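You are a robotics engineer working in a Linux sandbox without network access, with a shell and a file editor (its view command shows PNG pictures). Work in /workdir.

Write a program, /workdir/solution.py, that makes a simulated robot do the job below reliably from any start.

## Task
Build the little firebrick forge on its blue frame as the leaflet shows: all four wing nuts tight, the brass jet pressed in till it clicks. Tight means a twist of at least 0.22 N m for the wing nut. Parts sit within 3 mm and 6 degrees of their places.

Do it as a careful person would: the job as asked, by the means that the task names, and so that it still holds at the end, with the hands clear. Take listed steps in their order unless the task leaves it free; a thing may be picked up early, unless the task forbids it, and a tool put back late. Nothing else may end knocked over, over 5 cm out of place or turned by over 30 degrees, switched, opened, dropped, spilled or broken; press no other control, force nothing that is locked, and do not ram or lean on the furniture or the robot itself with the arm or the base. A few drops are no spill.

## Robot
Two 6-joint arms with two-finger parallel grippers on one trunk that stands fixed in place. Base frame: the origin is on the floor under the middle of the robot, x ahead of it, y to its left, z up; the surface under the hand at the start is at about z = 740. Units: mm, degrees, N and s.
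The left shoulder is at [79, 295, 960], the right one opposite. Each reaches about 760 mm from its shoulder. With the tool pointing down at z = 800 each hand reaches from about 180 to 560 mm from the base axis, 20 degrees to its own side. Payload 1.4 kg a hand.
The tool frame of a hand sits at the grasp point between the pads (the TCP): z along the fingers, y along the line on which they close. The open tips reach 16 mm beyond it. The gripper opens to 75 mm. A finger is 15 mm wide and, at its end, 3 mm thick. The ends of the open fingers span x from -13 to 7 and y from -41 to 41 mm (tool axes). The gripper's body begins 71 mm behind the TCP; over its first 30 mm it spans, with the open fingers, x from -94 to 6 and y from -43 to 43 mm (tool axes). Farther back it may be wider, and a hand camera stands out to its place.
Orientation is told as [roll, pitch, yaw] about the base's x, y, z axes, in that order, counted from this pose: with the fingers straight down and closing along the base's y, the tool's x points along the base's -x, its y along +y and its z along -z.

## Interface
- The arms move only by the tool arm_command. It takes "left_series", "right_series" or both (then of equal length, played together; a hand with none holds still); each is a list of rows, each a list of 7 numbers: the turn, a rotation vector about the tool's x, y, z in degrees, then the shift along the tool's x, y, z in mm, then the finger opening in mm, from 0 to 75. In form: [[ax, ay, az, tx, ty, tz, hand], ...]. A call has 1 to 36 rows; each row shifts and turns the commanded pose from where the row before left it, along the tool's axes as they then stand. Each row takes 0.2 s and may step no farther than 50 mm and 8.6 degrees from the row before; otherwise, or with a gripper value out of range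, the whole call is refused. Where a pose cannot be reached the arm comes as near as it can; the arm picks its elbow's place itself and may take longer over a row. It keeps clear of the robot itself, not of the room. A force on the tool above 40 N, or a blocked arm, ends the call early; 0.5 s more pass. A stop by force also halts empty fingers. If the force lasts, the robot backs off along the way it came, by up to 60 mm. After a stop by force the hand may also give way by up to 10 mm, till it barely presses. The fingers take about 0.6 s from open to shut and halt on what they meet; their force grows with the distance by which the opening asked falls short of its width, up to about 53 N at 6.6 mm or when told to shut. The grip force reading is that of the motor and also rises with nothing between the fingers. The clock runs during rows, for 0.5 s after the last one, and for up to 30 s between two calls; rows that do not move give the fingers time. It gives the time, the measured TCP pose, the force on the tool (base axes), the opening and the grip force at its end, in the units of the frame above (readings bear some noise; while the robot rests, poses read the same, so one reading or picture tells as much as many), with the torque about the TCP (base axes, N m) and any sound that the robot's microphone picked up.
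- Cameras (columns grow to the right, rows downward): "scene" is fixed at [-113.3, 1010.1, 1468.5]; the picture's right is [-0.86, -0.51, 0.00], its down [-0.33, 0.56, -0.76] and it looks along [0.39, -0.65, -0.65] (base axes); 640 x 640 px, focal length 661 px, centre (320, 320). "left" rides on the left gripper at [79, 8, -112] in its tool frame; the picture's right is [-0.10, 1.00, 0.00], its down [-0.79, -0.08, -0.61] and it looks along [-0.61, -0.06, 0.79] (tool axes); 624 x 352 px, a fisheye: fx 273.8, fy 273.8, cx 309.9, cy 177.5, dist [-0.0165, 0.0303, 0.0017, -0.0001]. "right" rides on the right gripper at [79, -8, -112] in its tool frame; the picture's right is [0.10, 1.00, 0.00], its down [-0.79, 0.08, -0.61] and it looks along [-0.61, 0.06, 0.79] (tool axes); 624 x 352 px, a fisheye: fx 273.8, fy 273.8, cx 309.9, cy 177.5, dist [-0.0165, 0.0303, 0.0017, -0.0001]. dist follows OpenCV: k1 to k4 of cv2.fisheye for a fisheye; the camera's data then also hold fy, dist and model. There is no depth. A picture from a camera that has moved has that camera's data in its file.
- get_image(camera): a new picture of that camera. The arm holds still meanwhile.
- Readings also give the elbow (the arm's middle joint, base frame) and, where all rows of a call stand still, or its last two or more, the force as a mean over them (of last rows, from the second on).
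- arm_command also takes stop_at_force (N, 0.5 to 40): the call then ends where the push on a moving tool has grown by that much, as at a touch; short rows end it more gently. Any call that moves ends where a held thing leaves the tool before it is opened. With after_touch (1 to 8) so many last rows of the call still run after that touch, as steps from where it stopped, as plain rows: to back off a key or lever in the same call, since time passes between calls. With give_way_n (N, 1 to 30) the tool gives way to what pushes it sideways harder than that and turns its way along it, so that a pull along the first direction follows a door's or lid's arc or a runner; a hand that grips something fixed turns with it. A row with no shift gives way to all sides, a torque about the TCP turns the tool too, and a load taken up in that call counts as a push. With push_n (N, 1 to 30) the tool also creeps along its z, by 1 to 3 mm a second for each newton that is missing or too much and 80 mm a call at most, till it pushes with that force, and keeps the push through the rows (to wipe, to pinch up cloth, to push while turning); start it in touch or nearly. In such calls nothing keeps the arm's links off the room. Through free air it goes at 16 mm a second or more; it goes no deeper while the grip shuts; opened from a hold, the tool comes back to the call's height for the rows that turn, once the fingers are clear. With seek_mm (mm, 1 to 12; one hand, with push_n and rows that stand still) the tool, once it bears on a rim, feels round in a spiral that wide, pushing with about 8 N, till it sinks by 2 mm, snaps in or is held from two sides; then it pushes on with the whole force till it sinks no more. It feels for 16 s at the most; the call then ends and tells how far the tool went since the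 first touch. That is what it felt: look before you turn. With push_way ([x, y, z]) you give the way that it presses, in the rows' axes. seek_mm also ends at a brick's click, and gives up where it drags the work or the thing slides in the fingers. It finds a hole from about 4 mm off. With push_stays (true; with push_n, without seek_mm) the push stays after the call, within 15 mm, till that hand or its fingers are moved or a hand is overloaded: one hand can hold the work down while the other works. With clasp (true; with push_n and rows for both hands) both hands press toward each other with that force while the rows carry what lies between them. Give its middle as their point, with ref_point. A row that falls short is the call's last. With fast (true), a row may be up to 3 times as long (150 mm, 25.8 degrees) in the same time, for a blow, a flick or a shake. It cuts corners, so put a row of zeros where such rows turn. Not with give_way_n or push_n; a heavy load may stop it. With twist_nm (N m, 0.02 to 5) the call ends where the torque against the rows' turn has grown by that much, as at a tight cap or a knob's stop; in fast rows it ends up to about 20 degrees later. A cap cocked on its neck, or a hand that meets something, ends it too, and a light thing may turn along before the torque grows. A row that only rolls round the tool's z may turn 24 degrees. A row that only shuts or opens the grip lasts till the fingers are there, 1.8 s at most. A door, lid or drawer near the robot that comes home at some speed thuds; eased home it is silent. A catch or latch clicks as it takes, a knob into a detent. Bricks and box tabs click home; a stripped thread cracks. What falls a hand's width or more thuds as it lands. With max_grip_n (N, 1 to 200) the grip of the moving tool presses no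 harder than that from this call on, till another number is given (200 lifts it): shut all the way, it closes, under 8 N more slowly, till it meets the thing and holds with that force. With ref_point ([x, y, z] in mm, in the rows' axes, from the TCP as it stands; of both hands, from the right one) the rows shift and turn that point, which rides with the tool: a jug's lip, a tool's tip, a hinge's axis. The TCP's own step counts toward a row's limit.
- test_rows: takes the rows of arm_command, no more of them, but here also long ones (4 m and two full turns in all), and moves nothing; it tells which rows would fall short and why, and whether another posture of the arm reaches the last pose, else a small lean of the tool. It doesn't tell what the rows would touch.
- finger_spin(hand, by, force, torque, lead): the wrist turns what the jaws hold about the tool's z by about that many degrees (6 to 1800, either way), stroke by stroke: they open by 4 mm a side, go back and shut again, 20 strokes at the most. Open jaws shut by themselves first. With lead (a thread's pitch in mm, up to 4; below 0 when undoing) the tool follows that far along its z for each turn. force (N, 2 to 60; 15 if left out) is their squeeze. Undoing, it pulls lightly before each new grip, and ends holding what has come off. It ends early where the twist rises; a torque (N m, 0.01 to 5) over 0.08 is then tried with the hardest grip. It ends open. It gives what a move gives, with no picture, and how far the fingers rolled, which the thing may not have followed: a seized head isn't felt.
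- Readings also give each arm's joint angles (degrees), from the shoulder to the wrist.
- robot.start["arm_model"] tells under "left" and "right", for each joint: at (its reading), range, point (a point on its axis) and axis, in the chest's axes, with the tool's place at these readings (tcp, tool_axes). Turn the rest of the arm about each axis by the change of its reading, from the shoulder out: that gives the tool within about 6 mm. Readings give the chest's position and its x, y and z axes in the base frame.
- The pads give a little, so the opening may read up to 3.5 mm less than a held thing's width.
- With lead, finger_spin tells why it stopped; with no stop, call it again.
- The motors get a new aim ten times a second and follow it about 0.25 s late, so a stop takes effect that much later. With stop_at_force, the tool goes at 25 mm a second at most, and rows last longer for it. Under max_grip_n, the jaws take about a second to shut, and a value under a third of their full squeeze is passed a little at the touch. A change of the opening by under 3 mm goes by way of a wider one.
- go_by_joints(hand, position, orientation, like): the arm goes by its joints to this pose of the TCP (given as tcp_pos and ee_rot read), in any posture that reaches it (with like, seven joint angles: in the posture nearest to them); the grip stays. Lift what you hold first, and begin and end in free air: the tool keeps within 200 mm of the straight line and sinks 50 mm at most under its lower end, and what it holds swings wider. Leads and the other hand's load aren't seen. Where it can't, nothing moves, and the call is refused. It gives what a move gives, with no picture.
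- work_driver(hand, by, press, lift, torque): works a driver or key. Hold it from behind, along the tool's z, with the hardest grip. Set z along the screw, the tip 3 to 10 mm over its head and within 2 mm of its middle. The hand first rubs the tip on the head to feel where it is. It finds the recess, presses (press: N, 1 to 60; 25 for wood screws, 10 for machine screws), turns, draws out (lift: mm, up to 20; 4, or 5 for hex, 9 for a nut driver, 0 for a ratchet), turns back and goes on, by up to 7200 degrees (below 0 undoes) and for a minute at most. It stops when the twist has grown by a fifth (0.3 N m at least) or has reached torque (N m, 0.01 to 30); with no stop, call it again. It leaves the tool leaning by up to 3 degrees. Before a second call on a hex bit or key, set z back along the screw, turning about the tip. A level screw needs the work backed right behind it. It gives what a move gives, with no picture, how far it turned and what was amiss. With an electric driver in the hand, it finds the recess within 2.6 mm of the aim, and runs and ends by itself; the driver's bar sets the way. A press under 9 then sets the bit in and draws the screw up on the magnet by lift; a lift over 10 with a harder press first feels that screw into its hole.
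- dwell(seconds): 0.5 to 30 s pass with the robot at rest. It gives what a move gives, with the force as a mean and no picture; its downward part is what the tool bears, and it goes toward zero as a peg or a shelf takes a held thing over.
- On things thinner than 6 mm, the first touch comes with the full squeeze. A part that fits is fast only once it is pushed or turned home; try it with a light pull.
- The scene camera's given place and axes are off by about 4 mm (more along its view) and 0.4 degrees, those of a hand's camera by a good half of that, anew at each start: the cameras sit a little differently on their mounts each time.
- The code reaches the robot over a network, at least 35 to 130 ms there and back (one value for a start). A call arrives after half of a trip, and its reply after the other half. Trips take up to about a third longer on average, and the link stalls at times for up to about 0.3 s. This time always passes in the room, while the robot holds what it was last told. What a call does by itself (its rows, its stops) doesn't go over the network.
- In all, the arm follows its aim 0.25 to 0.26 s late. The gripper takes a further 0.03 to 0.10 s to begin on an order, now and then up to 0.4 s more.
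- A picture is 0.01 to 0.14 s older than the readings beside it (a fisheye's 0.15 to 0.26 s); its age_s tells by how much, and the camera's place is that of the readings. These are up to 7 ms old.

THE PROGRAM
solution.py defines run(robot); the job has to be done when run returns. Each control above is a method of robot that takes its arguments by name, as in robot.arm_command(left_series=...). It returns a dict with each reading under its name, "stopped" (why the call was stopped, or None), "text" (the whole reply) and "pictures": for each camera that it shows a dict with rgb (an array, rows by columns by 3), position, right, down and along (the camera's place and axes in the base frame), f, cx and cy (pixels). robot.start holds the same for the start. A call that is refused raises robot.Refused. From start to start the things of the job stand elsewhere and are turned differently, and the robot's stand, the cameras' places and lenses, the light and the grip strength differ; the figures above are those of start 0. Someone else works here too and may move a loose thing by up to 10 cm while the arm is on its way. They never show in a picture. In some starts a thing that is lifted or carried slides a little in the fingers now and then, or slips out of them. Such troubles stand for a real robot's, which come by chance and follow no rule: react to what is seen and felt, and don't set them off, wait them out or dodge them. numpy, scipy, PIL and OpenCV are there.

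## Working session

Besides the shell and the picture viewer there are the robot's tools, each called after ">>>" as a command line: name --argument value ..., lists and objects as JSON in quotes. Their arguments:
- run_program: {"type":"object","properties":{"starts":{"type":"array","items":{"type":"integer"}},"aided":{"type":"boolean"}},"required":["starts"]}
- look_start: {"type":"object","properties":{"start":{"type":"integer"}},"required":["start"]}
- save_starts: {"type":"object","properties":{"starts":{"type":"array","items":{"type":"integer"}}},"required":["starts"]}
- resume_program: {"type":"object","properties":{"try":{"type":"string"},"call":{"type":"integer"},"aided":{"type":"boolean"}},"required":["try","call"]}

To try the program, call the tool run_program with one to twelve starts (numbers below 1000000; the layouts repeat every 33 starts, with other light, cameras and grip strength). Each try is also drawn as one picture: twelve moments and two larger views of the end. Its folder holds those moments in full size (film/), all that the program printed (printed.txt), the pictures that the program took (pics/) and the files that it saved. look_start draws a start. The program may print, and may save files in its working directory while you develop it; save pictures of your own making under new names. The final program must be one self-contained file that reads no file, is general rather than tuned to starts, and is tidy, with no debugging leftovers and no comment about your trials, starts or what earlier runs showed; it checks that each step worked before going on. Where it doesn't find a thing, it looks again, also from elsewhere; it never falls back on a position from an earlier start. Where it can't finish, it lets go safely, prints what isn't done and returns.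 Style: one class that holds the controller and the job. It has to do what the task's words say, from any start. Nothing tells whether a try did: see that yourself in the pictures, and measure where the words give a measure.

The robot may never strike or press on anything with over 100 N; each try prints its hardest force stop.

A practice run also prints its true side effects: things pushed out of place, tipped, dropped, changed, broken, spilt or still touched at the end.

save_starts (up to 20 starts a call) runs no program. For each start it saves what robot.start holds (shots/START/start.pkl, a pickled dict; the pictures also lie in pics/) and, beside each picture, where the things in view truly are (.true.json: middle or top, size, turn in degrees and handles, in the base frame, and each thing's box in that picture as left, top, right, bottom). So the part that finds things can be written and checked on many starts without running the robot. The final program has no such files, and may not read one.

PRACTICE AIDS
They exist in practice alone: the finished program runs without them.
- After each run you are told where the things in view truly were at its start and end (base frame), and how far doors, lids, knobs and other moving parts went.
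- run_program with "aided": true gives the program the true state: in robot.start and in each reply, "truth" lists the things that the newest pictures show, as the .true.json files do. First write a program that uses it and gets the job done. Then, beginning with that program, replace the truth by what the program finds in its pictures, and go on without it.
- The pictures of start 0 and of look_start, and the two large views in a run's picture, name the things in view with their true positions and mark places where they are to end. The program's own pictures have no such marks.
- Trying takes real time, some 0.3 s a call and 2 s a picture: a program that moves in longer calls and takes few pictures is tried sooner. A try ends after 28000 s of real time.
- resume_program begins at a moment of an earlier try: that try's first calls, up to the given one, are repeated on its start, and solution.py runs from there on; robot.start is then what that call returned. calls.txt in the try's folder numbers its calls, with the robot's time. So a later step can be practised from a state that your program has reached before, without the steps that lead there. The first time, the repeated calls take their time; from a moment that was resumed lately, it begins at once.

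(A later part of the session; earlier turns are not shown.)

```bash
cd /workdir && cat src/j_job.py
```

```text
    # ------------------------------------------------------------ the job

    def cramped(self, site):
        """The parts that would be hard to get at once the forge stands at this site."""
        return [thing for thing in self.loose()
                if norm(self.where(thing)[:2, 3] - site[:2, 3]) < 270
                and not self.graspable(thing, but=self.things, more=[(FORGE, site)])]

    def prepare_site(self):
        """Clears a site that both hands reach, and takes the frame there."""
        self.empty_hands()
        sweep, in_the_way = self.choose_site()
        self.trace('SITE', sweep[-1][:2, 3], heading(sweep[-1]), [t.kind for t in in_the_way])
        off, spin = self.misfit(self.frame, sweep[-1])
        if norm(off) > 15 or abs(spin[2]) > 12:
            waiting = sorted({*in_the_way, *self.cramped(sweep[-1])},
                             key=lambda thing: (-SHAPES[thing.kind].high[2], thing.slots[0]))
            for _ in range(2):
                waiting = [thing for thing in waiting if not self.park(thing, sweep=sweep[::3])]
            if not set(waiting) & set(in_the_way):
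                self.move_frame(sweep[-1])
        for thing in self.cramped(self.where(self.frame)):
            self.park(thing)
        self.places = places(1 if self.where(self.frame)[0, 1] > 0 else -1)

    def move_frame(self, site):
        """Carries the frame to the site by two opposite studs."""
        tools, rise = self.stud_holds(site), shift(z=HOLDS['stud'].rise)
        self.checkpoint('frame')
        for arm, go in zip(self.arms, (self.reach, lambda arm, goal: self.travel({arm: goal}))):
            arm.grip = arm.opening = 36
            go(arm, rise @ self.where(self.frame) @ tools[arm])
            if not self.observe(arm, self.frame, NUDGE):
                self.frame.misses += 2
                raise Setback('the frame is not where it was')
        self.carry(tools, self.where(self.frame), 0)
        for arm in self.arms:
            self.settle(arm, self.where(self.frame) @ tools[arm], 1.5, height=3, twist=3)
            arm.grip = 0
        self.play({arm: [arm.q + arm.lag] for arm in self.arms})
        self.trace('  grip', [arm.opening for arm in self.arms])
        start = self.where(self.frame)
        for goal, up, share in ((start, 14, .5), (site, 14, .5), (site, -2, .4), (site, 0, 0)):
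            if min(arm.opening for arm in self.arms) < 4:
                break
            self.carry(tools, shift(z=up) @ goal, share)
        holder = max(self.arms, key=lambda arm: arm.opening)
        end = holder.tool @ inverse(tools[holder])
        self.put(self.frame, shift(*end[:2, 3], TABLE_Z) @ turn('z', heading(end)), 3 * SHOVE)
        for arm in self.arms:
            arm.grip, arm.burden = 36, 0.
        self.play({arm: [arm.q] * 3 for arm in self.arms})
        self.play({arm: self.straight_rows(arm, rise @ arm.tool) for arm in self.arms})
        if not all([self.observe(arm, self.frame, NUDGE) for arm in self.arms]):
            self.frame.misses += 2
        self.trace('  frame off', *self.misfit(self.frame, site))
        if self.frame.misses > 1 or norm(self.misfit(self.frame, site)[0]) > 20:
            raise Setback('the frame did not get to its place')

    def carry(self, tools, pose, share):
        """Moves both hands to their holds on the frame at this pose, bearing a share of it."""
        count = max(len(line(arm.tool, pose @ tools[arm], 12.)) for arm in self.arms) + 3
        for arm in self.arms:
            arm.burden = share * SHAPES['frame'].weight
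        self.play({arm: self.straight_rows(arm, pose @ tools[arm], 30., count) for arm in self.arms})
        self.trace('  carry', *[(arm.tool - pose @ tools[arm])[:3, 3] for arm in self.arms], [arm.opening for arm in self.arms])

    def support(self, kind):
        """The thing that a part of this kind is built onto."""
        return self.of_kind(RESTS_ON.get(kind, 'frame'))[0]

    def target(self, place, offset=(0, 0, 0)):
        """Where the part of a place is to be set down, shifted in the frame's axes."""
        beside = [self.stray(brick)[1] for brick in self.layer(place)[-1:] if place.gap]
        pose = self.where(self.frame) @ shift(*offset) @ shift(y=place.gap + sum(beside)) @ place.pose
        if place.kind in RESTS_ON:
            below = self.support(place.kind)
            pose[:3, 3] = apply(self.where(below), SHAPES[below.kind].high * EZ) - place.depth * EZ
        return pose

    def stray(self, part):
        """How far a built part is off its place, in the frame's axes."""
        return (inverse(self.where(self.frame)) @ self.where(part) - self.built[part].pose)[:3, 3]

    def layer(self, place):
        return [part for part in self.built if self.built[part].pose[2, 3] == place.pose[2, 3]]

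    def jog(self, kind):
        """Allows for the loose parts under a burner part having been jogged."""
        while kind in RESTS_ON:
            below, kind = self.support(kind), RESTS_ON[kind]
            below.doubt = NUDGE.copy() if kind == 'bored' else WOBBLE.copy()

    def peck(self, arm, place, aim, heights, force):
        """Lowers the held part at an aim in the frame's axes, and tells how far off it ends."""
        self.jog(place.kind)
        self.sink(arm, self.where(self.frame) @ aim, heights, force)
        off, spin = self.misfit(arm.held, self.target(place))
        self.trace('  peck', heights[-1], (inverse(place.pose) @ aim)[:2, 3], '->', off, spin, self.strain(arm), 'ray', unit((self.where(arm.held) - self.views[-1].camera)[:3, 3]) @ self.target(place)[:3, :3])
        return off, spin

    def seat(self, arm, place):
        """Lowers the held part onto its place, aiming anew for as long as it lands beside it."""
        middle = inverse(self.where(self.frame)) @ self.target(place)
        trim, yaw, half, wild = np.zeros(2), 0., SHAPES[place.kind].high[0], 0
        for attempt in range(36):
            probe = bool(place.depth) * .3 * attempt ** .5 * turn('z', 137.5 * attempt)[:2, 0]
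            aim = middle @ shift(*(trim + probe)) @ turn('z', yaw)
            off, spin = self.peck(arm, place, aim, [place.depth + 6, place.depth - 3], 1.5)
            trim = np.clip(trim - .6 * (off[:2] - probe), -6, 6)
            yaw = np.clip(yaw - .6 * spin[2], -2, 2)
            if 1.5 < off[2] < place.depth - 2 and norm(off[:2]) < 4.5:
                if place.kind == 'short':
                    aim = middle @ shift(*.3 * trim) @ turn('z', yaw)
                off, spin = self.peck(arm, place, aim, [-2], 3)
            ends = np.abs(off) + half * DEG * np.abs(spin[[0, 2, 1]]) * (0, .6, 1)
            if ends[2] < min(.6 * place.depth or 4.5, 4.5) and all(
                    ends[:2] < place.slack + attempt / 12):
                return
            wild += norm(off[:2]) > 12 or norm(spin[:2]) > 8
            if wild > 3:
                break
        raise Setback(f'the {place.kind} does not go into its place')

    def click_in(self, arm, place):
        """Presses the jet in till it snaps, gripping it higher in case the fingers are in the way."""
        jet = arm.held
        for force in (5, 7, 10, 13):
            if force > 5 and not self.clicked:
                self.relax(arm)
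                self.attach(jet, self.support('jet'))
                self.grip(arm, 28)
                self.glide(arm, shift(z=3) @ arm.tool)
                self.grip(arm, 0)
                self.attach(jet, arm)
            if not self.clicked:
                self.peck(arm, place, inverse(self.where(self.frame)) @ self.target(place), [-1], force)
        if not self.clicked:
            raise Setback('the jet does not click')

    def fit(self, place):
        """Fetches the part for a place and puts it there."""
        way = course(*place.entry @ self.where(self.frame)[:3, :3].T)
        arm = self.fetch(place.kind, self.target(place), way)
        part, self.clicked = arm.held, False
        self.jog(place.kind)
        self.bring(arm, self.target(place), way)
        self.checkpoint('held ' + place.kind)
        for corner in place.entry[::-1] if len(place.entry) > 1 else ():
            self.hover(arm, self.target(place, corner), 0, 2.5, 4)
        self.seat(arm, place)
        if place.kind == 'jet':
            self.click_in(arm, place)
        self.release(arm, self.support(place.kind))
        self.jog(place.kind)
        for brick in self.layer(place) if place.kind in BRICKS else ():
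            brick.doubt += NUDGE
        self.observe(arm)
        off, spin = self.misfit(part, self.target(place))
        self.trace('PUT', place.kind, off, spin, part.fit and part.fit.met)
        if abs(off[2]) > 4.5 or norm(spin[:2]) > 8:
            raise Setback(f'the {place.kind} did not stay in its place')
        self.level(part, self.target(place)[2, 3])
        if place.kind == 'bar':
            self.put(part, place.pose, spread(.5, .1, .1, .4), self.frame)
        self.built[part] = place

    def push(self, brick, axis):
        """Pushes a brick home along an axis of the frame with the back of a finger, if it can."""
        hold, wall = HOLDS['push'], brick.kind == 'long'
        half, top = SHAPES[brick.kind].high[[axis - wall, 2]]
        sign, length = -np.sign(self.stray(brick)[axis]), abs(self.stray(brick)[axis])
        inward = sign * self.where(self.frame)[:3, axis]
        row = sorted(self.layer(self.built[brick]), key=lambda other: sign * other.pose[1, 3])
        row = row[row.index(brick):] if axis and not wall else [brick]
        way = course(-(length + 7) * inward, -(length + 7) * inward + hold.rise * EZ)
        end = (shift(*(length - half - 5) * inward + top * EZ) @ self.where(self.frame)
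               @ shift(*brick.pose[:3, 3]) @ turn('z', 90 - 90 * axis) @ hold.headings)
        wanted = np.abs(apply(hold.poses, FINGERTIP[None])[:, 0, 0]) < (14 if wall else 34)
        plans = []
        for arm in self.arms:
            merit, tools = self.options(arm, 'push', end, way, 0, row, wanted)
            merit += 2 * hold.merits - norm((arm.tool - end[0])[:3, 3]) / 100
            plans.append((merit.max(), arm, tools[merit.argmax()]))
        merit, arm, tool = max(plans, key=lambda plan: plan[0])
        self.trace('PUSH', brick.kind, axis, sign * length, arm.hand, merit, 'tilt %.0f' % (180 - lean(tool)), self.posture(arm, tool)[0])
        if merit == -np.inf:
            return False
        start, arm.grip, arm.opening = shift(*-(length + 7) * inward) @ tool, 0, 0
        self.reach(arm, way[-1] @ tool)
        self.observe(arm)
        self.glide(arm, start)
        self.settle(arm, start, 2, height=1.5, twist=1)
        self.shove(arm, row, half, axis, sign, shift(*5 * inward) @ start)
        self.glide(arm, shift(*-7 * inward) @ arm.tool, 6.)
        self.lift(arm, hold.rise)
        self.observe(arm, brick, NUDGE)
        self.trace('  row', *[self.stray(brick)[:2] for brick in row])
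        return True

    def shove(self, arm, row, half, axis, sign, goal):
        """Edges the finger on, in steps that shrink as the row's first brick nears its place."""
        axes = self.where(self.frame)[:3, :3]
        inward, height, force = sign * axes[:, axis], goal[2, 3], 0.
        here, there = self.posture(arm, np.array([goal, shift(*10 * inward) @ goal]))[0]
        lead = .9 * np.clip(there - here, -FRICTION, FRICTION)
        for _ in range(18):
            order = (self.order(arm, self.posture(arm, goal)[0]) + lead
                     + self.thrust(arm, goal[:3, 3], force * inward))
            self.play({arm: np.linspace(arm.q + arm.lag, order, 4)[1:]})
            front = sign * apply(inverse(self.where(self.frame)), arm.tool[:3, 3])[axis] + 4.3
            moving = 0
            for brick in row:
                driven = front + half - sign * brick.pose[axis, 3]
                brick.pose = shift(*sign * max(driven, 0) * np.eye(3)[axis]) @ brick.pose
                brick.doubt += NUDGE * (driven > -4)
                moving += driven > -2 and sign * self.stray(brick)[axis] < -3
                front = sign * brick.pose[axis, 3] + half - .5
            self.observe(arm)
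            miss = -self.stray(row[0])
            self.trace('  pushed', (arm.tool - goal)[:3, 3] @ axes, '%.1f' % (arm.tool[2, 3] - height), *[self.stray(brick)[:2] for brick in row], wrap(heading(row[0].pose), 180))
            if sign * miss[axis] < .6 or norm((goal - arm.tool)[:3, 3]) > 20:
                return
            step = np.r_[np.clip(.4 * miss[:2], -.8, .8), .5 * (height - arm.tool[2, 3])]
            step[axis] = sign * np.clip(.6 * sign * miss[axis] - 1.5 * (not force), .8 * bool(force), 4.5)
            goal, force = shift(*axes @ step) @ goal, max(moving, force, 1)

    def tidy(self, last):
        """Pushes the bricks of a layer home, and takes the last one up again if it is still off."""
        place = self.built[last]
        axes = {'flat': (1,) if place.depth else (0, 1), 'bored': (0, 1), 'long': (1,), 'short': ()}
        for limit in np.arange(1.4, 2.3, .15) + .4 * (last.kind == 'long'):
            faults = sorted(((abs(self.stray(brick)[axis]), brick, axis) for axis in axes[last.kind]
                             for brick in self.layer(place)), key=lambda fault: -fault[0])
            if not any(self.push(brick, axis) for size, brick, axis in faults if size > limit):
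                break
        off = self.stray(last)[:2] * (1.4 if last.kind == 'long' else 1, 1)
        if norm(off) > min(2.3 + self.whim / 5, 2.8) and self.graspable(last):
            self.built.pop(last)
            raise Setback(f'the {last.kind} brick has to be set again')

    def wing_stroke(self, nut):
        """The hand that turns a nut best, and its poses through a stroke, in the frame's axes."""
        hold, plans = HOLDS['wings'], []
        tools = (shift(*self.built[nut].pose[:2, 3], BAR_TOP) @ hold.headings)[:, None] @ hold.poses
        poses = self.where(self.frame) @ tools.reshape(-1, 4, 4)
        for arm in self.arms:
            low, high = (self.merits(arm, poses, way, hold.width, self.obstacles(arm, [nut], False),
                                     leeway=3).reshape(len(tools), -1)
                         for way in (course(4 * EZ), hold.way))
            for count in (25, 23, 21, 19, 17):
                spans = (np.arange(len(tools))[:, None] - np.arange(count)) % len(tools)
                merit = low[spans].min(1) + .1 * high[spans[:, count // 2]] + 3 * hold.merits + count
                first, tilt = np.unravel_index(merit.argmax(), merit.shape)
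                plans.append((merit.max(), arm, tools[spans[first], tilt]))
        merit, arm, stroke = max(plans, key=lambda plan: plan[0])
        self.trace('TURN', arm.hand, merit, len(stroke), 'tilt %.0f' % (180 - lean(stroke[0])), *self.posture(arm, self.where(self.frame) @ stroke[[0, -1]])[0])
        if merit == -np.inf:
            raise Setback('no room to turn the nut')
        return arm, stroke

    def swing(self, arm, stroke, last, force=0., **options):
        """Turns the hand on to a pose of a stroke, pressing down on the way. Tells where it got."""
        poses = self.where(self.frame) @ stroke
        first = (poses[:, :3, 1] @ arm.tool[:3, 1]).argmax()
        steps = np.r_[first, np.linspace(first, last, abs(last - first) + 1).round()].astype(int)
        path, tip = self.posture(arm, poses[steps])[0], apply(poses[0], FINGERTIP)
        orders = [self.order(arm, q) + joint_torques(arm.base, q, tip, -push * EZ) / STIFFNESS
                  for q, push in zip(path, np.minimum(np.abs(last - steps), force))]
        orders += .8 * np.clip(3 * np.gradient(path, axis=0), -FRICTION, FRICTION)
        if self.play({arm: eased(orders, 50, swing=24 if 'fast' in options else 8.2)}, **options):
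            return last
        return min((poses[:, :3, 1] @ arm.tool[:3, 1]).argmax(), last - 1)

    def twist(self, arm):
        """The tightening torque about the upright, told by how far the last joint gives."""
        return self.strain(arm)[5] * STIFFNESS[5] / arm.tool[2, 2]

    def turn_nut(self, arm, nut, stroke, most=999):
        """Turns a nut stroke by stroke till it is tight, or by at most so many steps of a stroke.

        The closing fingers turn a free nut their way; any other is gripped as its wings stand.
        """
        end, free = len(stroke) - 1, False
        for _ in range(26):
            high, twist = nut.pose[2, 3] > BAR_TOP + 5.5, 0.
            suits = np.abs(stroke[:, :3, 1] @ nut.pose[:3, 1])
            first = at = 0 if free else (suits >= min(suits.max(), .95)).argmax()
            self.swing(arm, stroke, first, fast=True)
            self.check_command(arm)
            self.grip(arm, 0, max_grip_n=20)
            if abs(arm.opening - 14) < 3:
                at = self.swing(arm, stroke, min(first + most, end), 3 * high,
                                twist_nm=.2 if most > 99 else 2, max_grip_n=20 if free else 200)
                twist = self.twist(arm)
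                self.trace('  stroke', first, at, arm.opening, self.strain(arm), twist, apply(inverse(self.where(self.frame) @ stroke[at]) @ arm.tool, FINGERTIP) - FINGERTIP)
            while at < min(first + most, end) and abs(arm.opening - 14) < 3:
                at = self.swing(arm, stroke, at + 1, max_grip_n=200)
                twist = self.twist(arm)
                self.trace('  tighten', at, arm.opening, self.strain(arm), twist, self.reply[arm.hand + '_torque'][2])
                if not TIGHT / 2 < twist < TIGHT:
                    break
            held = abs(arm.opening - 14) < 3
            free, most = held and at == end and twist < TIGHT / 2, most - held * (at - first)
            if not free:
                self.relax(arm)
            self.grip(arm, HOLDS['wings'].width, max_grip_n=200)
            if high or not free or most <= 0:
                self.sight_nut(arm, nut)
            if held and twist >= TIGHT or most <= 0:
                return
        raise Setback('the nut does not get tight')

    def screw_down(self, nut, final):
        """Runs a wing nut down its stud. Unless that is final, it is then eased off its seat."""
        hold, (arm, stroke) = HOLDS['wings'], self.wing_stroke(nut)
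        middle = len(stroke) // 2
        self.checkpoint('screw')
        arm.grip = arm.opening = hold.width
        self.reach(arm, shift(z=hold.rise) @ self.where(self.frame) @ stroke[middle])
        self.observe(arm)
        self.glide(arm, self.where(self.frame) @ stroke[middle])
        self.sight_nut(arm, nut)
        self.turn_nut(arm, nut, stroke)
        seated = nut.pose[2, 3] < BAR_TOP + 3
        if not (final and seated):
            self.turn_nut(arm, nut, stroke[::-1], 10 if seated else 30)
        self.swing(arm, stroke, middle)
        self.lift(arm, hold.rise)
        if not seated:
            raise Setback('the nut jams on its way down')
        self.built[nut].tight = final

    def sight_nut(self, arm, nut):
        """Sees how far down its stud a nut has got, and how its wings stand."""
        self.things.remove(nut)
        self.observe(arm)
        self.things.append(nut)
        poses = (shift(*self.built[nut].pose[:2, 3], BAR_TOP + np.array([[0], [3], [6]]))
                 @ turn('z', np.arange(0, 180, 22.5))).reshape(-1, 4, 4)
        self.put(nut, poses[0], PICTURE_NOISE, self.frame)
        fit = self.best_fit(self.views[-1], nut, poses, spread(.4, 1, .5, 10), .55, self.remember())
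        self.trace('  nut', nut.pose[:3, 3], fit and fit.met)

    def build(self, place):
        if place not in self.built.values():
            self.fit(place)
        part = next(part for part in self.built if self.built[part] is place)
        if place.kind in BRICKS and place not in self.places[:2]:
            self.tidy(part)
        if place.kind == 'nut':
            # A bar that is clamped at one end only tips up, so its nuts are tightened together.
            pair = [nut for nut in self.layer(place) if nut.pose[1, 3] * part.pose[1, 3] > 0]
            for nut in pair[::-1]:
                if not self.built[nut].tight:
                    self.screw_down(nut, len(pair) == 2)
        place.done = True
        self.trace('DONE', place.kind, self.stray(part))

    def find_lost(self):
        """Looks after the things that were missed in the pictures, and searches for those gone."""
        for thing in list(self.things):
            if thing.misses > 1 and thing not in self.built and thing.kind != 'leaflet':
                form = SHAPES[thing.kind]
                self.last_seen = apply(self.where(thing), form.centre)
                self.trace('LOST', thing.kind, thing.misses, self.last_seen)
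                if thing.misses < 9:
                    thing.doubt += SHOVE
                    self.look_at(self.last_seen + form.high[2] / 2 * EZ, form.radius / 2)
                if thing.misses < 9 and thing.fit and thing.fit.good or thing is self.frame and self.built:
                    thing.misses = 0
                else:
                    self.things.remove(thing)
        for kind in SHAPES:
            if kind != 'rest':
                self.search(kind, self.last_seen)
        self.frame = self.of_kind('frame')[0]

    def back_off(self):
        """Takes both hands into free air after a setback."""
        for arm in self.arms:
            arm.burden, arm.aim = 0., forward(arm.base, arm.q)
            self.anchor(arm)
            if not arm.held:
                self.grip(arm, arm.opening + 10 * (arm.grip < arm.opening - 3), max_grip_n=200)
            load = arm.held and (SHAPES[arm.held.kind], arm.held.pose)
            if self.clearance(arm, arm.tool[None], arm.opening, self.obstacles(arm), load)[0] < 12:
                self.lift(arm, 35)
            try:
                self.check_grip(arm)
            except Setback:
                pass
            self.observe(arm, arm.held, SLIP)

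    def next_step(self):
        """The name of the first step that is still to do, and the step; or None."""
        if not self.surveyed:
            return 'finding the parts', self.survey
        if not self.places:
            return 'setting the frame up', self.prepare_site
        for number, place in enumerate(self.places, 1):
            if not place.done:
                return f'part {number}, {place.kind}', lambda: self.build(place)
        if not self.reviewed:
            return 'the last check', self.review
        return None

    def review(self):
        """Looks the forge over, and pushes the loose brick under the burner home if need be."""
        bored = self.support('nozzle')
        for side in (1, -1):
            self.jog('jet')
            self.look_at(apply(self.where(bored), np.array([50. * side, 0, 34])), 20)
        for limit in (1.4, 1.8, 2.2):
            if abs(self.stray(bored)[0]) > limit:
                self.push(bored, 0)
        self.reviewed = True

    def work(self):
        """Does one step after another, each up to eight times."""
        setbacks = {}
        while self.next_step():
            name, step = self.next_step()
            self.checkpoint(name)
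            self.whim = setbacks.get(name, 0)
            try:
                if self.whim and self.whim % 2 == 0:
                    self.empty_hands()
                if self.surveyed:
                    self.find_lost()
                step()
            except (Setback, self.robot.Refused) as trouble:
                print(f'{name}: {trouble}')
                self.trace('SETBACK', name, trouble)
                setbacks[name] = self.whim + 1
                self.back_off()
                if setbacks[name] == 8:
                    return

    def finish(self):
        """Puts down what is held, takes the hands clear and tells what is not done."""
        for arm in self.arms:
            try:
                self.empty_hands()
                self.travel({arm: self.home(arm)})
            except (Setback, self.robot.Refused) as trouble:
                print(f'clearing the {arm.hand} hand: {trouble}')
        for part in self.built:
            self.trace('END', part.kind, self.stray(part), lean(self.where(part)), part.misses)
            if norm(self.stray(part)[:2]) > 3:
                print(f'Not done: a {part.kind} sits {norm(self.stray(part)[:2]):.1f} mm off its place.')
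        print(f'Not done: {self.next_step()[0]}, and all after it.' if self.next_step()
              else 'All parts are in.')
```

```bash
cd /workdir && cat src/c_parts.py src/i_handle.py
```

```text
# ---------------------------------------------------------------- the parts

# A tone is brightness, redness and blueness: logarithms, taken against the table's wood.
# A colour is how common it is, how much it scatters, and its tones from shade to full light.
COLOURS = {
    'wood': (4, 1, [(-1, .02, 0), (0, 0, 0), (.3, -.01, 0)]),
    'pale': (1, 1, [(-.4, -.07, .06), (.1, -.09, .09), (.9, -.16, .18), (.6, -.19, .25)]),
    'orange': (1, 1.1, [(-.7, .19, -.07), (-.3, .15, 0), (.3, .07, .07), (.75, .03, .11)]),
    'blue': (1, 2, [(-1.2, -.4, .45), (-.2, -.42, .48), (.3, -.42, .48)]),
    'grey': (1, 1.1, [(-.8, -.06, .13), (-.1, -.13, .24), (.3, -.17, .29), (.9, -.19, .3)]),
    'red': (1, 3, [(-1.8, .68, 0), (0, .56, .15)]),
    'brass': (1, 2.2, [(-1, .22, -.75), (-.45, .12, -.6), (0, .05, -.42), (.7, -.06, -.35)]),
    'teak': (2, 1, [(-.6, .11, -.1), (-.1, .07, -.04), (.2, .06, -.04)]),
    'black': (1, 1.5, [(-2, 0, .1), (-1.2, .02, .08), (-.75, -.08, .2)]),
}
TABLE_Z, TABLE_DEPTH, TABLE_LENGTH = 740., 710., 1310.
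PLATE_TOP, BAR_TOP, STUD_TOP = 20., 151., 164.
STUDS = [(x, y) for y in (55., -55.) for x in (82., -82.)]
WING = [(7, 0), (17.9, 12), (18.7, 14.6), (17.4, 17.1), (14.7, 17.8), (12.4, 16.5), (5.8, 9)]
WING_CUTS = np.array([(0, 5, 7), (9, 5.8, 15.2), (13, 9.3, 18.3), (17.1, 13.3, 17.4)])

# period: the turn after which a shape looks the same; heights: where its colour is looked for.
SHAPES = {
    'frame': shape(('blue', block((-95.2, 95.2), (-90.1, 90.1), (15.6, PLATE_TOP))
                    + block((76, 78.7), (-85.6, 85.6), (PLATE_TOP, 26.5))
                    + block((-78.7, -76), (-85.6, 85.6), (PLATE_TOP, 26.5))
                    + block((-77.5, 77.5), (84.2, 86.6), (PLATE_TOP, 38.8))),
                   ('grey', [lathe((3.9, PLATE_TOP), (3.9, STUD_TOP), x=x, y=y)[0]
                             for x, y in STUDS]),
                   spacing=2., period=360, heights=(18, 35), weight=19),
    'leaflet': shape(('pale', block((-2.6, 154), (-211, 211), (0, 266.8), ((151.1, 154), (-211, 211)))),
                     outline=[[(0, -211.3, 4.7), (151, -211.3, 266.8), (151, 211.3, 266.8),
                               (0, 211.3, 4.7), (0, -211.3, 4.7)]], spacing=4., period=360),
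    'flat': shape(('pale', cuboid(150.2, 55.3, 32)),
                  spacing=1.5, period=180, heights=(10, 30), weight=1.6),
    'bored': shape(('pale', cuboid(150.2, 55.4, 32)), marks=[circle(15.3, 32)],
                   spacing=1.5, period=180, heights=(10, 30), weight=1.5),
    'long': shape(('orange', cuboid(165, 38, 57)),
                  spacing=1.5, period=180, heights=(8, 54), weight=2.1),
    'short': shape(('orange', cuboid(70, 38, 56)),
                   spacing=1.5, period=180, heights=(8, 53), weight=.9),
    'bar': shape(('grey', cuboid(194.6, 24.7, 10)), marks=[circle(5, 10, 82), circle(5, 10, -82)],
                 spacing=1.5, period=180, heights=(7,), weight=3.6),
    'bell': shape(('red', lathe((14.8, 0), (14.8, 21), (24.9, 36), (24.9, 50.2))),
                  marks=[circle(21.9, 50.2)], period=0, heights=(10, 46), weight=.5),
    'nozzle': shape(('grey', lathe((12.2, 0), (14.5, 2.5), (14.5, 23.6), (21, 23.6), (21, 27.7),
                                   (15.1, 27.7), (15.1, 46))),
                    outline=[circle(12.2, 0), circle(21, 23.6), circle(21, 27.7),
                             circle(15.1, 27.7), circle(15.1, 46), circle(11.6, 46)],
                    period=0, heights=(10, 26, 43), weight=1.),
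    'pipe': shape(('black', lathe((10.5, 0), (10.5, 85))), marks=[circle(7.7, 85)],
                  period=0, heights=(8, 42, 77), weight=1.),
    'rest': shape(('teak', cuboid(110, 49.6, 12) + lathe((9, 12), (9, 28), x=-30)
                   + lathe((9, 12), (9, 28), x=30)), period=180, heights=(10,)),
    'jet': shape(('brass', lathe((1.2, 0), (3, 3.8), (3, 12.8), (6.9, 12.8), (7.4, 13.6),
                                 (7.4, 29.6), (6.9, 30.4), (3.6, 30.4), (4.3, 34.4), (4.3, 38.8),
                                 (3.4, 43.8))),
                 outline=[circle(1.2, 0), circle(6.9, 12.8), circle(6.9, 30.4), circle(3.6, 30.4),
                          circle(3.4, 43.8)],
                 spacing=.7, period=0, heights=(6, 21, 38), weight=.3),
    'nut': shape(('grey', lathe((7.1, 0), (7.1, 9.1)) + [
        block(s * a[1:], (-1.6, 1.6), (a[0], b[0]), top=(s * b[1:], (-1.6, 1.6)))[0]
        for s in (1, -1) for a, b in zip(WING_CUTS, WING_CUTS[1:])]),
        outline=[circle(7.1, 0), circle(7.1, 9.1), circle(4.1, 9.1)]
        + [[(s * x, y, z) for x, z in WING] for s in (1, -1) for y in (1.6, -1.6)],
        spacing=.7, period=180, heights=(7.5, 14.5), weight=.15),
}
COUNTS = {kind: {'flat': 5, 'long': 2, 'bar': 2, 'nut': 4}.get(kind, 1) for kind in SHAPES}


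def place(kind, x, y, z, depth, *entry, gap=0.):
    """A place in the frame's axes. A part comes in by the corners of entry, the last one first,
    and goes depth deep between guides, onto a stud or into a socket. A brick is set down gap
    beside its place, to leave room for a finger, and is then pushed home. Slack is how far off
    the part may seem, along and across, when it is let go."""
    slack = (1.2 + bool(depth), 2.8 if gap else 1.3) if kind in BRICKS else (4.5, 4.5)
    return Record(kind=kind, pose=shift(x, y, z) @ turn('z', 90 * (kind == 'long')), depth=depth,
                  entry=np.array(entry or [(0, 0, depth + 18)]), gap=gap, slack=np.array(slack),
                  done=False, tight=False)


def places(far):
    """The places in the leaflet's order; far is the side of the frame that is away from the robot."""
    return [place('flat', 0, 55, 20, 7, (0, -4, 13), (0, -42, 15)),
            place('flat', 0, 0, 20, 7, (0, -3, 14), (0, -3, 42), gap=-11),
            place('flat', 0, -55.5, 20, 7, (0, -3, 14), (0, -13, 42), gap=-11),
            place('long', 56.4, 0, 52, 0, (0, 0, 7), (-16, 0, 16)),
            place('long', -56.4, 0, 52, 0, (0, 0, 7), (16, 0, 16), (20, 0, 66)),
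            place('short', 0, 63.5, 52, 57),
            place('flat', 0, 55.5 * far, 109, 0, (0, 0, 9), (0, -41 * far, 14)),
            place('bored', 0, 0, 109, 0, (0, 0, 9), (0, 0, 42), gap=-14 * far),
            place('flat', 0, -55.5 * far, 109, 0, (0, 0, 9), (0, -27 * far, 14), gap=-14 * far),
            place('bar', 0, 55 * far, 141, 23), place('bar', 0, -55 * far, 141, 23),
            *[place('nut', x, y, 157.5, 5.9) for x, y in STUDS],
            place('nozzle', 0, 0, 117.3, 23.7), place('pipe', 0, 0, 143, 20),
            place('bell', 0, 0, 210, 18), place('jet', 0, 0, 247.3, 12.8)]


BRICKS = ('flat', 'bored', 'long', 'short')
TIGHT = .52     # N m, with a margin for the joints' friction
RESTS_ON = {'nozzle': 'bored', 'pipe': 'nozzle', 'bell': 'pipe', 'jet': 'bell'}
FORGE = shape(('blue', cuboid(200, 180, 170) + lathe((25, 170), (25, 290))), spacing=3.)

# Sections of a finger in the tool's axes: z, far x, near x, inner y, outer y.
FINGER = np.array([(-64, -94, 8, 2.8, 26), (-53, -94, 8, 2.8, 26), (-35.3, -54, 7.3, 2.8, 16.8),
                   (-12.3, -30.3, 6.8, .7, 7.7), (.7, -18, 6.5, -.1, 5.5), (16.5, -4.9, 6.2, 0, 2.9)])


def finger(side):
    cuts = FINGER * (1, 1, 1, side, side)
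    solids = [block(a[1:3], a[3:], (a[0], b[0]), top=(b[1:3], b[3:]))[0]
              for a, b in zip(cuts, cuts[1:])]
    z, far, near, inner, outer = cuts[2:].T
    return shape(('black', solids), outline=[[*zip(far, inner, z), (near[-1], 0, z[-1]),
                                              *np.c_[near, outer, z][::-1]]])


FINGERS = {side: finger(side) for side in (1, -1)}
PALM = shape(('black', block((-96, 12), (-45, 45), (-90, -62)) + lathe((30, -200), (30, -90), x=-44)),
             spacing=3.)
CAMERA_ARM = shape(('black', block((-16, 72), (-12, 12), (-127, -117))
                    + block((71, 99), (-19, 19), (-134, -106))), spacing=3.)
ARM_LINKS = [shape(('black', solids), spacing=10.) for solids in (
    lathe((45, -90), (45, 300)),
    block((-45, 280), (-40, 40), (-35, 100)),
    block((-35, 95), (-40, 40), (-110, 35)))]
CAMERA = {'left': motion([79.3, 7.6, -111.3, *np.radians([-28.44, -31.38, 91.78])]),
          'right': motion([79.3, -7.6, -111.3, *np.radians([-30.56, -27.72, 81.11])])}
# The trunk, with the margin that the robot keeps off it.
TRUNK = shape(('black', block((-110, 177), (-488, 488), (799, 918))
               + lathe((70, 892), (90, 1500), x=-20)
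               + [lathe((55, 892), (55, 1020), x=60, y=y)[0] for y in (300, -300)]), spacing=30.)
SLAB = shape(('wood', block((-2e3, 2e3), (-2e3, 2e3), (-2e3, 0))), spacing=1e3)

FINGERTIP = np.array([.6, 0, 16.5])


def holds(width, rise, heights, tilts, alongs=(0,), every=180):
    """Ways to hold a part: where the fingertips are on it, and how the hand leans."""
    height, tilt, along = np.array(list(itertools.product(heights, tilts, alongs)), float).T
    poses = (shift(along + .135 * (tilt - 15), 0, height + 5.6 * np.abs(np.sin(tilt * DEG)))
             @ turn('y', -tilt) @ DOWN @ shift(*-FINGERTIP))
    return Record(width=width, rise=rise, way=course(rise * EZ), poses=poses,
                  headings=turn('z', np.arange(0, 360, every)),
                  merits=-((tilt - 15) / 22) ** 2 - (along / 25) ** 2 - (height - heights[0]) / 4)


def alike(kind, target):
    """All poses of a part that do as well as the target pose; on a stud, a nut may stand any way."""
    on_stud = kind == 'nut' and target[2, 3] > TABLE_Z + BAR_TOP
    return target @ HOLDS['stud' if on_stud else kind].headings


BRICK_TILTS, BRICK_SPOTS = range(-26, 65, 9), (-64, -48, -36, -24, -12, 0, 16, 32)
ROUND_TILTS = (0, 10, 20, 28, 36, 44, 52, 60, 68)
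HOLDS = {
    'flat': holds(55, 30, (16, 22.5), BRICK_TILTS, BRICK_SPOTS),
    'bored': holds(55, 30, (16,), BRICK_TILTS, BRICK_SPOTS),
    'long': holds(38, 34, (35, 43), BRICK_TILTS, BRICK_SPOTS),
    'short': holds(38, 32, (36, 42), BRICK_TILTS, (-22, -11, 0, 12)),
    'bar': holds(24.7, 26, (3.2,), range(-24, 33, 8)),
    'nut': holds(14, 32, (2.8,), (-14, -6, 4, 14, 22, 30, 40)),
    'wings': holds(50, 28, (4.5,), (6, 14, 22, 30, 40), every=7.5),
    'push': holds(0, 34, (-12,), BRICK_TILTS, (5, -22, 28)),
    'stud': holds(8, 46, (132,), ROUND_TILTS, every=20),
    'nozzle': holds(30, 32, (33.5,), ROUND_TILTS, every=20),
    'pipe': holds(21, 46, (55,), ROUND_TILTS, every=20),
    'bell': holds(49.8, 34, (33,), ROUND_TILTS, every=20),
    'jet': holds(15, 44, (20,), ROUND_TILTS, every=20),
}

    # ------------------------------------------------------------ picking up and putting down

    def check_grip(self, arm):
        thing = arm.held
        if thing and arm.opening < HOLDS[thing.kind].width - 5:
            arm.held = None
            self.attach(thing, None)
            thing.misses = 9
            raise Setback(f'the {thing.kind} is not in the hand')

    def check_place(self, arm, thing, pose):
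        if not self.observe(arm, thing) or norm((self.where(thing) - pose)[:3, 3]) > 10:
            thing.misses += 2
            raise Setback(f'the {thing.kind} is not where it was')

    def pick(self, arm, thing, tool, opening):
        """Takes a thing, with the hand at the tool pose, and lifts it."""
        hold = HOLDS[thing.kind]
        grasp = inverse(self.where(thing)) @ tool
        self.trace('PICK', thing.kind, arm.hand, tool[:3, 3], 'tilt %.0f' % (180 - lean(tool)), apply(grasp, FINGERTIP), self.posture(arm, tool)[0])
        arm.grip = arm.opening = min(opening, 75)
        self.reach(arm, shift(z=hold.rise) @ tool)
        self.check_place(arm, thing, tool @ inverse(grasp))
        self.settle(arm, shift(z=hold.rise - 4) @ self.where(thing) @ grasp, 2.5, height=6, twist=3)
        self.glide(arm, shift(z=1) @ self.where(thing) @ grasp)
        if SHAPES[thing.kind].radius < 50 or thing.kind == 'bar':
            self.observe(arm, thing, NUDGE)
        if self.settle(arm, self.where(thing) @ grasp, 1 + SHAPES[thing.kind].radius / 50) > 7:
            raise Setback(f'the hand does not get down to the {thing.kind}')
        if SHAPES[thing.kind].radius < 46:
            self.grip(arm, 0, max_grip_n=10)
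        self.grip(arm, 0, max_grip_n=200)
        self.trace('  grip', arm.opening)
        if arm.opening > hold.width + 4:
            thing.doubt += SHOVE
            raise Setback(f'the fingers have caught the {thing.kind} badly')
        self.attach(thing, arm)
        self.square_up(thing)
        arm.held = thing
        self.check_grip(arm)
        self.lift(arm, hold.rise)
        self.inspect(arm, SLIP / 4)

    def square_up(self, thing):
        """Allows for the closing fingers having centred a thing and turned it their way."""
        pose, pad = thing.pose, shift(*FINGERTIP)
        spin = np.cross(pose[:3, 2], pose[:3, 2] * (1, 0, 1))
        if thing.kind != 'nut' and SHAPES[thing.kind].period:
            spin = np.arcsin(np.cross(pose[:3, 1], EY)) * np.sign(pose[1, 1])
        pose = pad @ motion(np.r_[0, 0, 0, spin]) @ inverse(pad) @ pose
        thing.pose = shift(y=-apply(pose, SHAPES[thing.kind].centre)[1]) @ pose

    def inspect(self, arm, doubt=SLIP / 16):
        """Checks that the hand still holds its thing, and sees how."""
        self.check_grip(arm)
        before = arm.held.pose
        seen = self.observe(arm, arm.held, doubt)
        d = step_between(before, arm.held.pose)
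        self.trace('  inhand', d[:3], d[3:] / DEG)
        return seen

    def aligned(self, thing, target):
        """The target pose, turned as the thing's symmetry allows to be nearest to the thing."""
        yaw = heading(inverse(target) @ self.where(thing))
        if thing.kind == 'nut' or not SHAPES[thing.kind].period:
            return target @ turn('z', yaw)
        return target @ turn('z', yaw - wrap(yaw, 180))

    def misfit(self, thing, target):
        """How far a thing is off the target, in mm and degrees, in the target's axes."""
        goal = self.aligned(thing, target)
        step = step_between(goal, self.where(thing)).reshape(2, 3) @ (inverse(target) @ goal)[:3, :3].T
        return step[0], step[1] / DEG

    def tool_for(self, arm, target, up=0.):
        return shift(z=up) @ self.aligned(arm.held, target) @ inverse(arm.held.pose)

    def landing(self, arm, target, way):
        """The best tool pose to put the held thing at the target by this way, or None."""
        kind = arm.held.kind
        tools = alike(kind, target) @ inverse(arm.held.pose)
        merit = self.merits(arm, tools, way, HOLDS[kind].width + 4,
                            self.obstacles(arm, partner=False), -1.5, -1)
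        return tools[merit.argmax()] if merit.max() > -np.inf else None

    def bring(self, arm, target, way):
        """Carries the held thing to the top of a way that leads down to the target."""
        tool = self.landing(arm, target, way)
        if tool is None:
            raise Setback(f'the {arm.held.kind} sits badly in the hand')
        self.trace('BRING', target[:3, 3], self.posture(arm, tool)[0])
        self.reach(arm, way[-1] @ tool)
        self.inspect(arm, SLIP / 4)

    def hover(self, arm, target, up, within, height=1.3):
        """Holds the thing that far above the target."""
        goal, form = self.tool_for(arm, target, up), SHAPES[arm.held.kind]
        if norm(step_between(arm.tool, goal) * (1, 1, 1, 100, 100, 100)) > 7:
            self.glide(arm, goal)
        self.settle(arm, goal, within, arm.held.pose[:3, 3], height, within / form.high[0] / DEG)

    def sink(self, arm, target, heights, force):
        """Takes the thing to these heights above the target in turn, and presses it down."""
        poses = [arm.tool] + [self.tool_for(arm, target, up) for up in heights]
        rows = [row for start, goal in zip(poses, poses[1:])
                for row in self.straight_rows(arm, goal, 9., start=start)]
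        press = self.thrust(arm, self.where(arm.held)[:3, 3], -force * EZ)
        self.play({arm: [*rows, rows[-1] + press / 2, rows[-1] + press]})
        self.inspect(arm)

    def release(self, arm, parent=None):
        """Lets the held thing go where it stands and draws the hand up."""
        thing, hold, obstacles = arm.held, HOLDS[arm.held.kind], self.obstacles(arm)
        room = {slack: self.clearance(arm, hold.way @ arm.tool, arm.opening + slack, obstacles,
                                      far=4.).min() for slack in (4.5, 8, 12, 16)}
        slack = max(slack for slack in room if room[slack] > room[4.5] - .5)
        if slack < 8 or thing.kind not in BRICKS:
            self.relax(arm)
        self.attach(thing, parent)
        arm.held = None
        self.grip(arm, arm.opening + slack)
        self.lift(arm, hold.rise, 10.)
        thing.doubt = spread(1.5, 1, 1.5, 1.5)
        self.trace('  released', arm.opening)

    def set_down(self, arm, spot):
        thing = arm.held
        self.bring(arm, spot, course(25 * EZ))
        self.hover(arm, spot, 4, 3, 2.5)
        self.sink(arm, spot, [-1.5], 1.5)
        self.release(arm)
        self.observe(arm)
        self.level(thing, TABLE_Z)

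    def put_aside(self, arm):
        for spot in self.free_spots(arm.held, [arm], [(FORGE, self.where(self.frame))]):
            if self.landing(arm, spot, course(25 * EZ)) is not None:
                return self.set_down(arm, spot)
        raise Setback(f'no room to put the {arm.held.kind} down')

    def empty_hands(self):
        for arm in self.arms:
            if arm.held:
                self.put_aside(arm)

    def level(self, thing, z):
        """Takes in that a thing stands flat at this height, unless it is seen not to."""
        pose = self.where(thing)
        if lean(pose) < 6 and abs(pose[2, 3] - z) < 4.5:
            step = step_between(pose, shift(*pose[:2, 3], z) @ turn('z', heading(pose)))
            information = np.diag([0, 0, 25, 1e6, 1e6, 0])
            self.unsettle(thing, spread(.1 + abs(step[2]), 3, 3, lean(pose) / 2))
            self.learn(self.gain(thing), information, information @ step)
            self.sight(self.views[-1], thing)

    def rake(self, bar):
        """Draws a bar that lies close along the trunk away from it, with the fingers aslant."""
        pose, way, plans = self.where(bar), HOLDS['bar'].way, []
        cant, yaw, tilt = np.mgrid[20:53:8, -90:91:180, 0:16:15].reshape(3, -1)
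        tools = (shift(*pose[:3, 3] + (-24, 0, 5)) @ turn('y', cant) @ turn('z', yaw)
                 @ turn('y', -tilt) @ DOWN @ shift(*-FINGERTIP))
        stroke = shift(250 - pose[0, 3])
        for arm in self.arms:
            merit = sum(self.merits(arm, poses, way, 0, self.obstacles(arm, [bar], False))
                        for poses in (tools, stroke @ tools)) - cant / 8
            plans.append((merit.max(), arm, tools[merit.argmax()]))
        merit, arm, tool = max(plans, key=lambda plan: plan[0])
        self.trace('RAKE', pose[:2, 3], arm.hand, merit, 'tilt %.0f' % (180 - lean(tool)), self.posture(arm, tool)[0])
        if merit == -np.inf:
            return
        arm.grip = arm.opening = 0
        self.reach(arm, way[-1] @ tool)
        self.check_place(arm, bar, pose)
        self.glide(arm, tool)
        self.settle(arm, tool, 3)
        rows = self.straight_rows(arm, stroke @ tool, 7.)
        self.play({arm: rows + self.thrust(arm, apply(tool, FINGERTIP), 3 * EX - 1.5 * EZ)})
        drawn = max(apply(arm.tool, FINGERTIP)[0] + 19 - pose[0, 3], 0)
        self.put(bar, shift(drawn) @ pose, 2 * SHOVE)
        self.lift(arm, HOLDS['bar'].rise)
        self.trace('  raked', drawn)
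        self.check_place(arm, bar, self.where(bar))
        self.trace('  now', self.where(bar)[:2, 3])

    def park(self, thing, wanted=None, sweep=()):
        """Moves a thing to a free spot, if it can; wanted tells each arm's holds to be allowed."""
        hold = HOLDS[thing.kind]
        if thing.kind == 'bar' and self.where(thing)[0, 3] < 235 and not self.graspable(thing):
            self.rake(thing)
        reserved = [(FORGE, pose) for pose in (self.where(self.frame), *sweep)]
        wanted = wanted or dict.fromkeys(self.arms, hold.merits > -2)
        for search, opening in ((self.pickups, hold.width + 14), (self.askew, 75)):
            found = {arm: search(arm, thing) for arm in self.arms}
            for arm in sorted(self.arms, key=lambda arm: -(found[arm][0] + hold.merits).max()):
                merit, tools = found[arm]
                if merit.max() == -np.inf:
                    continue
                taker = arm if wanted[arm].any() else self.other(arm)
                for spot in itertools.islice(self.free_spots(thing, {arm, taker}, reserved), 24):
                    poses = alike(thing.kind, spot)
                    total = merit + hold.merits + self.options(
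                        arm, thing.kind, poses, hold.way, 14, [thing], merit > -np.inf)[0]
                    if total.max() > -np.inf and -np.inf < self.options(
                            taker, thing.kind, poses, hold.way, 20, [thing], wanted[taker],
                            reserved[-1:])[0].max():
                        self.trace('PARK', thing.kind, spot[:2, 3], total.max())
                        self.pick(arm, thing, tools[total.argmax()], opening)
                        self.set_down(arm, spot)
                        return True
        return False

    def loose(self, *kinds):
        """The parts, of these kinds or of all, that are not built in."""
        return [thing for thing in self.of_kind(*kinds or HOLDS) if thing not in self.built]

    def plan_fetch(self, kind, target, way, but=()):
        """The best merit, arm, part and tool pose for a place, and the holds that suit the place."""
        hold, plans, wanted = HOLDS[kind], [(-np.inf, None, None, None)], {}
        astray = [part for part in self.loose(kind) if norm((self.where(part) - target)[:3, 3]) < 40]
        for arm in self.arms:
            there = hold.merits + self.options(arm, kind, alike(kind, target), way, 4,
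                                               [*but, *astray])[0]
            wanted[arm] = there > -np.inf
            for thing in astray or self.loose(kind):
                merit, tools = self.pickups(arm, thing, wanted[arm], but)
                merit += there + self.whim * self.dice.normal(size=len(merit))
                plans.append((merit.max(), arm, thing, tools[merit.argmax()]))
        return *max(plans, key=lambda plan: plan[0]), wanted

    def make_way(self, kind, target, way, wanted):
        """Moves a part that cannot be fetched as it lies, or else a thing that hinders that."""
        parts = sorted(self.loose(kind), key=lambda thing: self.where(thing)[0, 3])
        if np.any([*wanted.values()]) and any(self.park(part, wanted) for part in parts):
            return True
        spots = np.array([target, *map(self.where, parts)])[:, :2, 3]
        others = sorted(self.loose(), key=lambda thing: norm(
            self.where(thing)[:2, 3] - spots).min() - SHAPES[thing.kind].radius / 2)
        for hindrances in [[other] for other in others[:6]] + [others[:3], others[:5]]:
            if (self.plan_fetch(kind, target, way, hindrances)[0] > -np.inf or any(
                    self.askew(arm, part, hindrances)[0].max() > self.askew(arm, part)[0].max() + 99
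                    for arm in self.arms for part in parts)):
                if any(self.park(other, sweep=[self.where(other), self.where(self.frame)])
                       for other in hindrances):
                    return True
        return False

    def fetch(self, kind, target, way):
        """Gets a loose part of this kind into a hand that can put it at the target."""
        for arm in self.arms:
            if arm.held and arm.held.kind == kind:
                return arm
        self.empty_hands()
        for _ in range(5):
            merit, arm, thing, tool, wanted = self.plan_fetch(kind, target, way)
            self.trace('FETCH', kind, merit, [int(wanted[arm].sum()) for arm in self.arms])
            if merit > -np.inf:
                self.pick(arm, thing, tool, HOLDS[kind].width + 14)
                return arm
            if not self.make_way(kind, target, way, wanted):
                break
        raise Setback(f'no way to bring a {kind} to its place')
```

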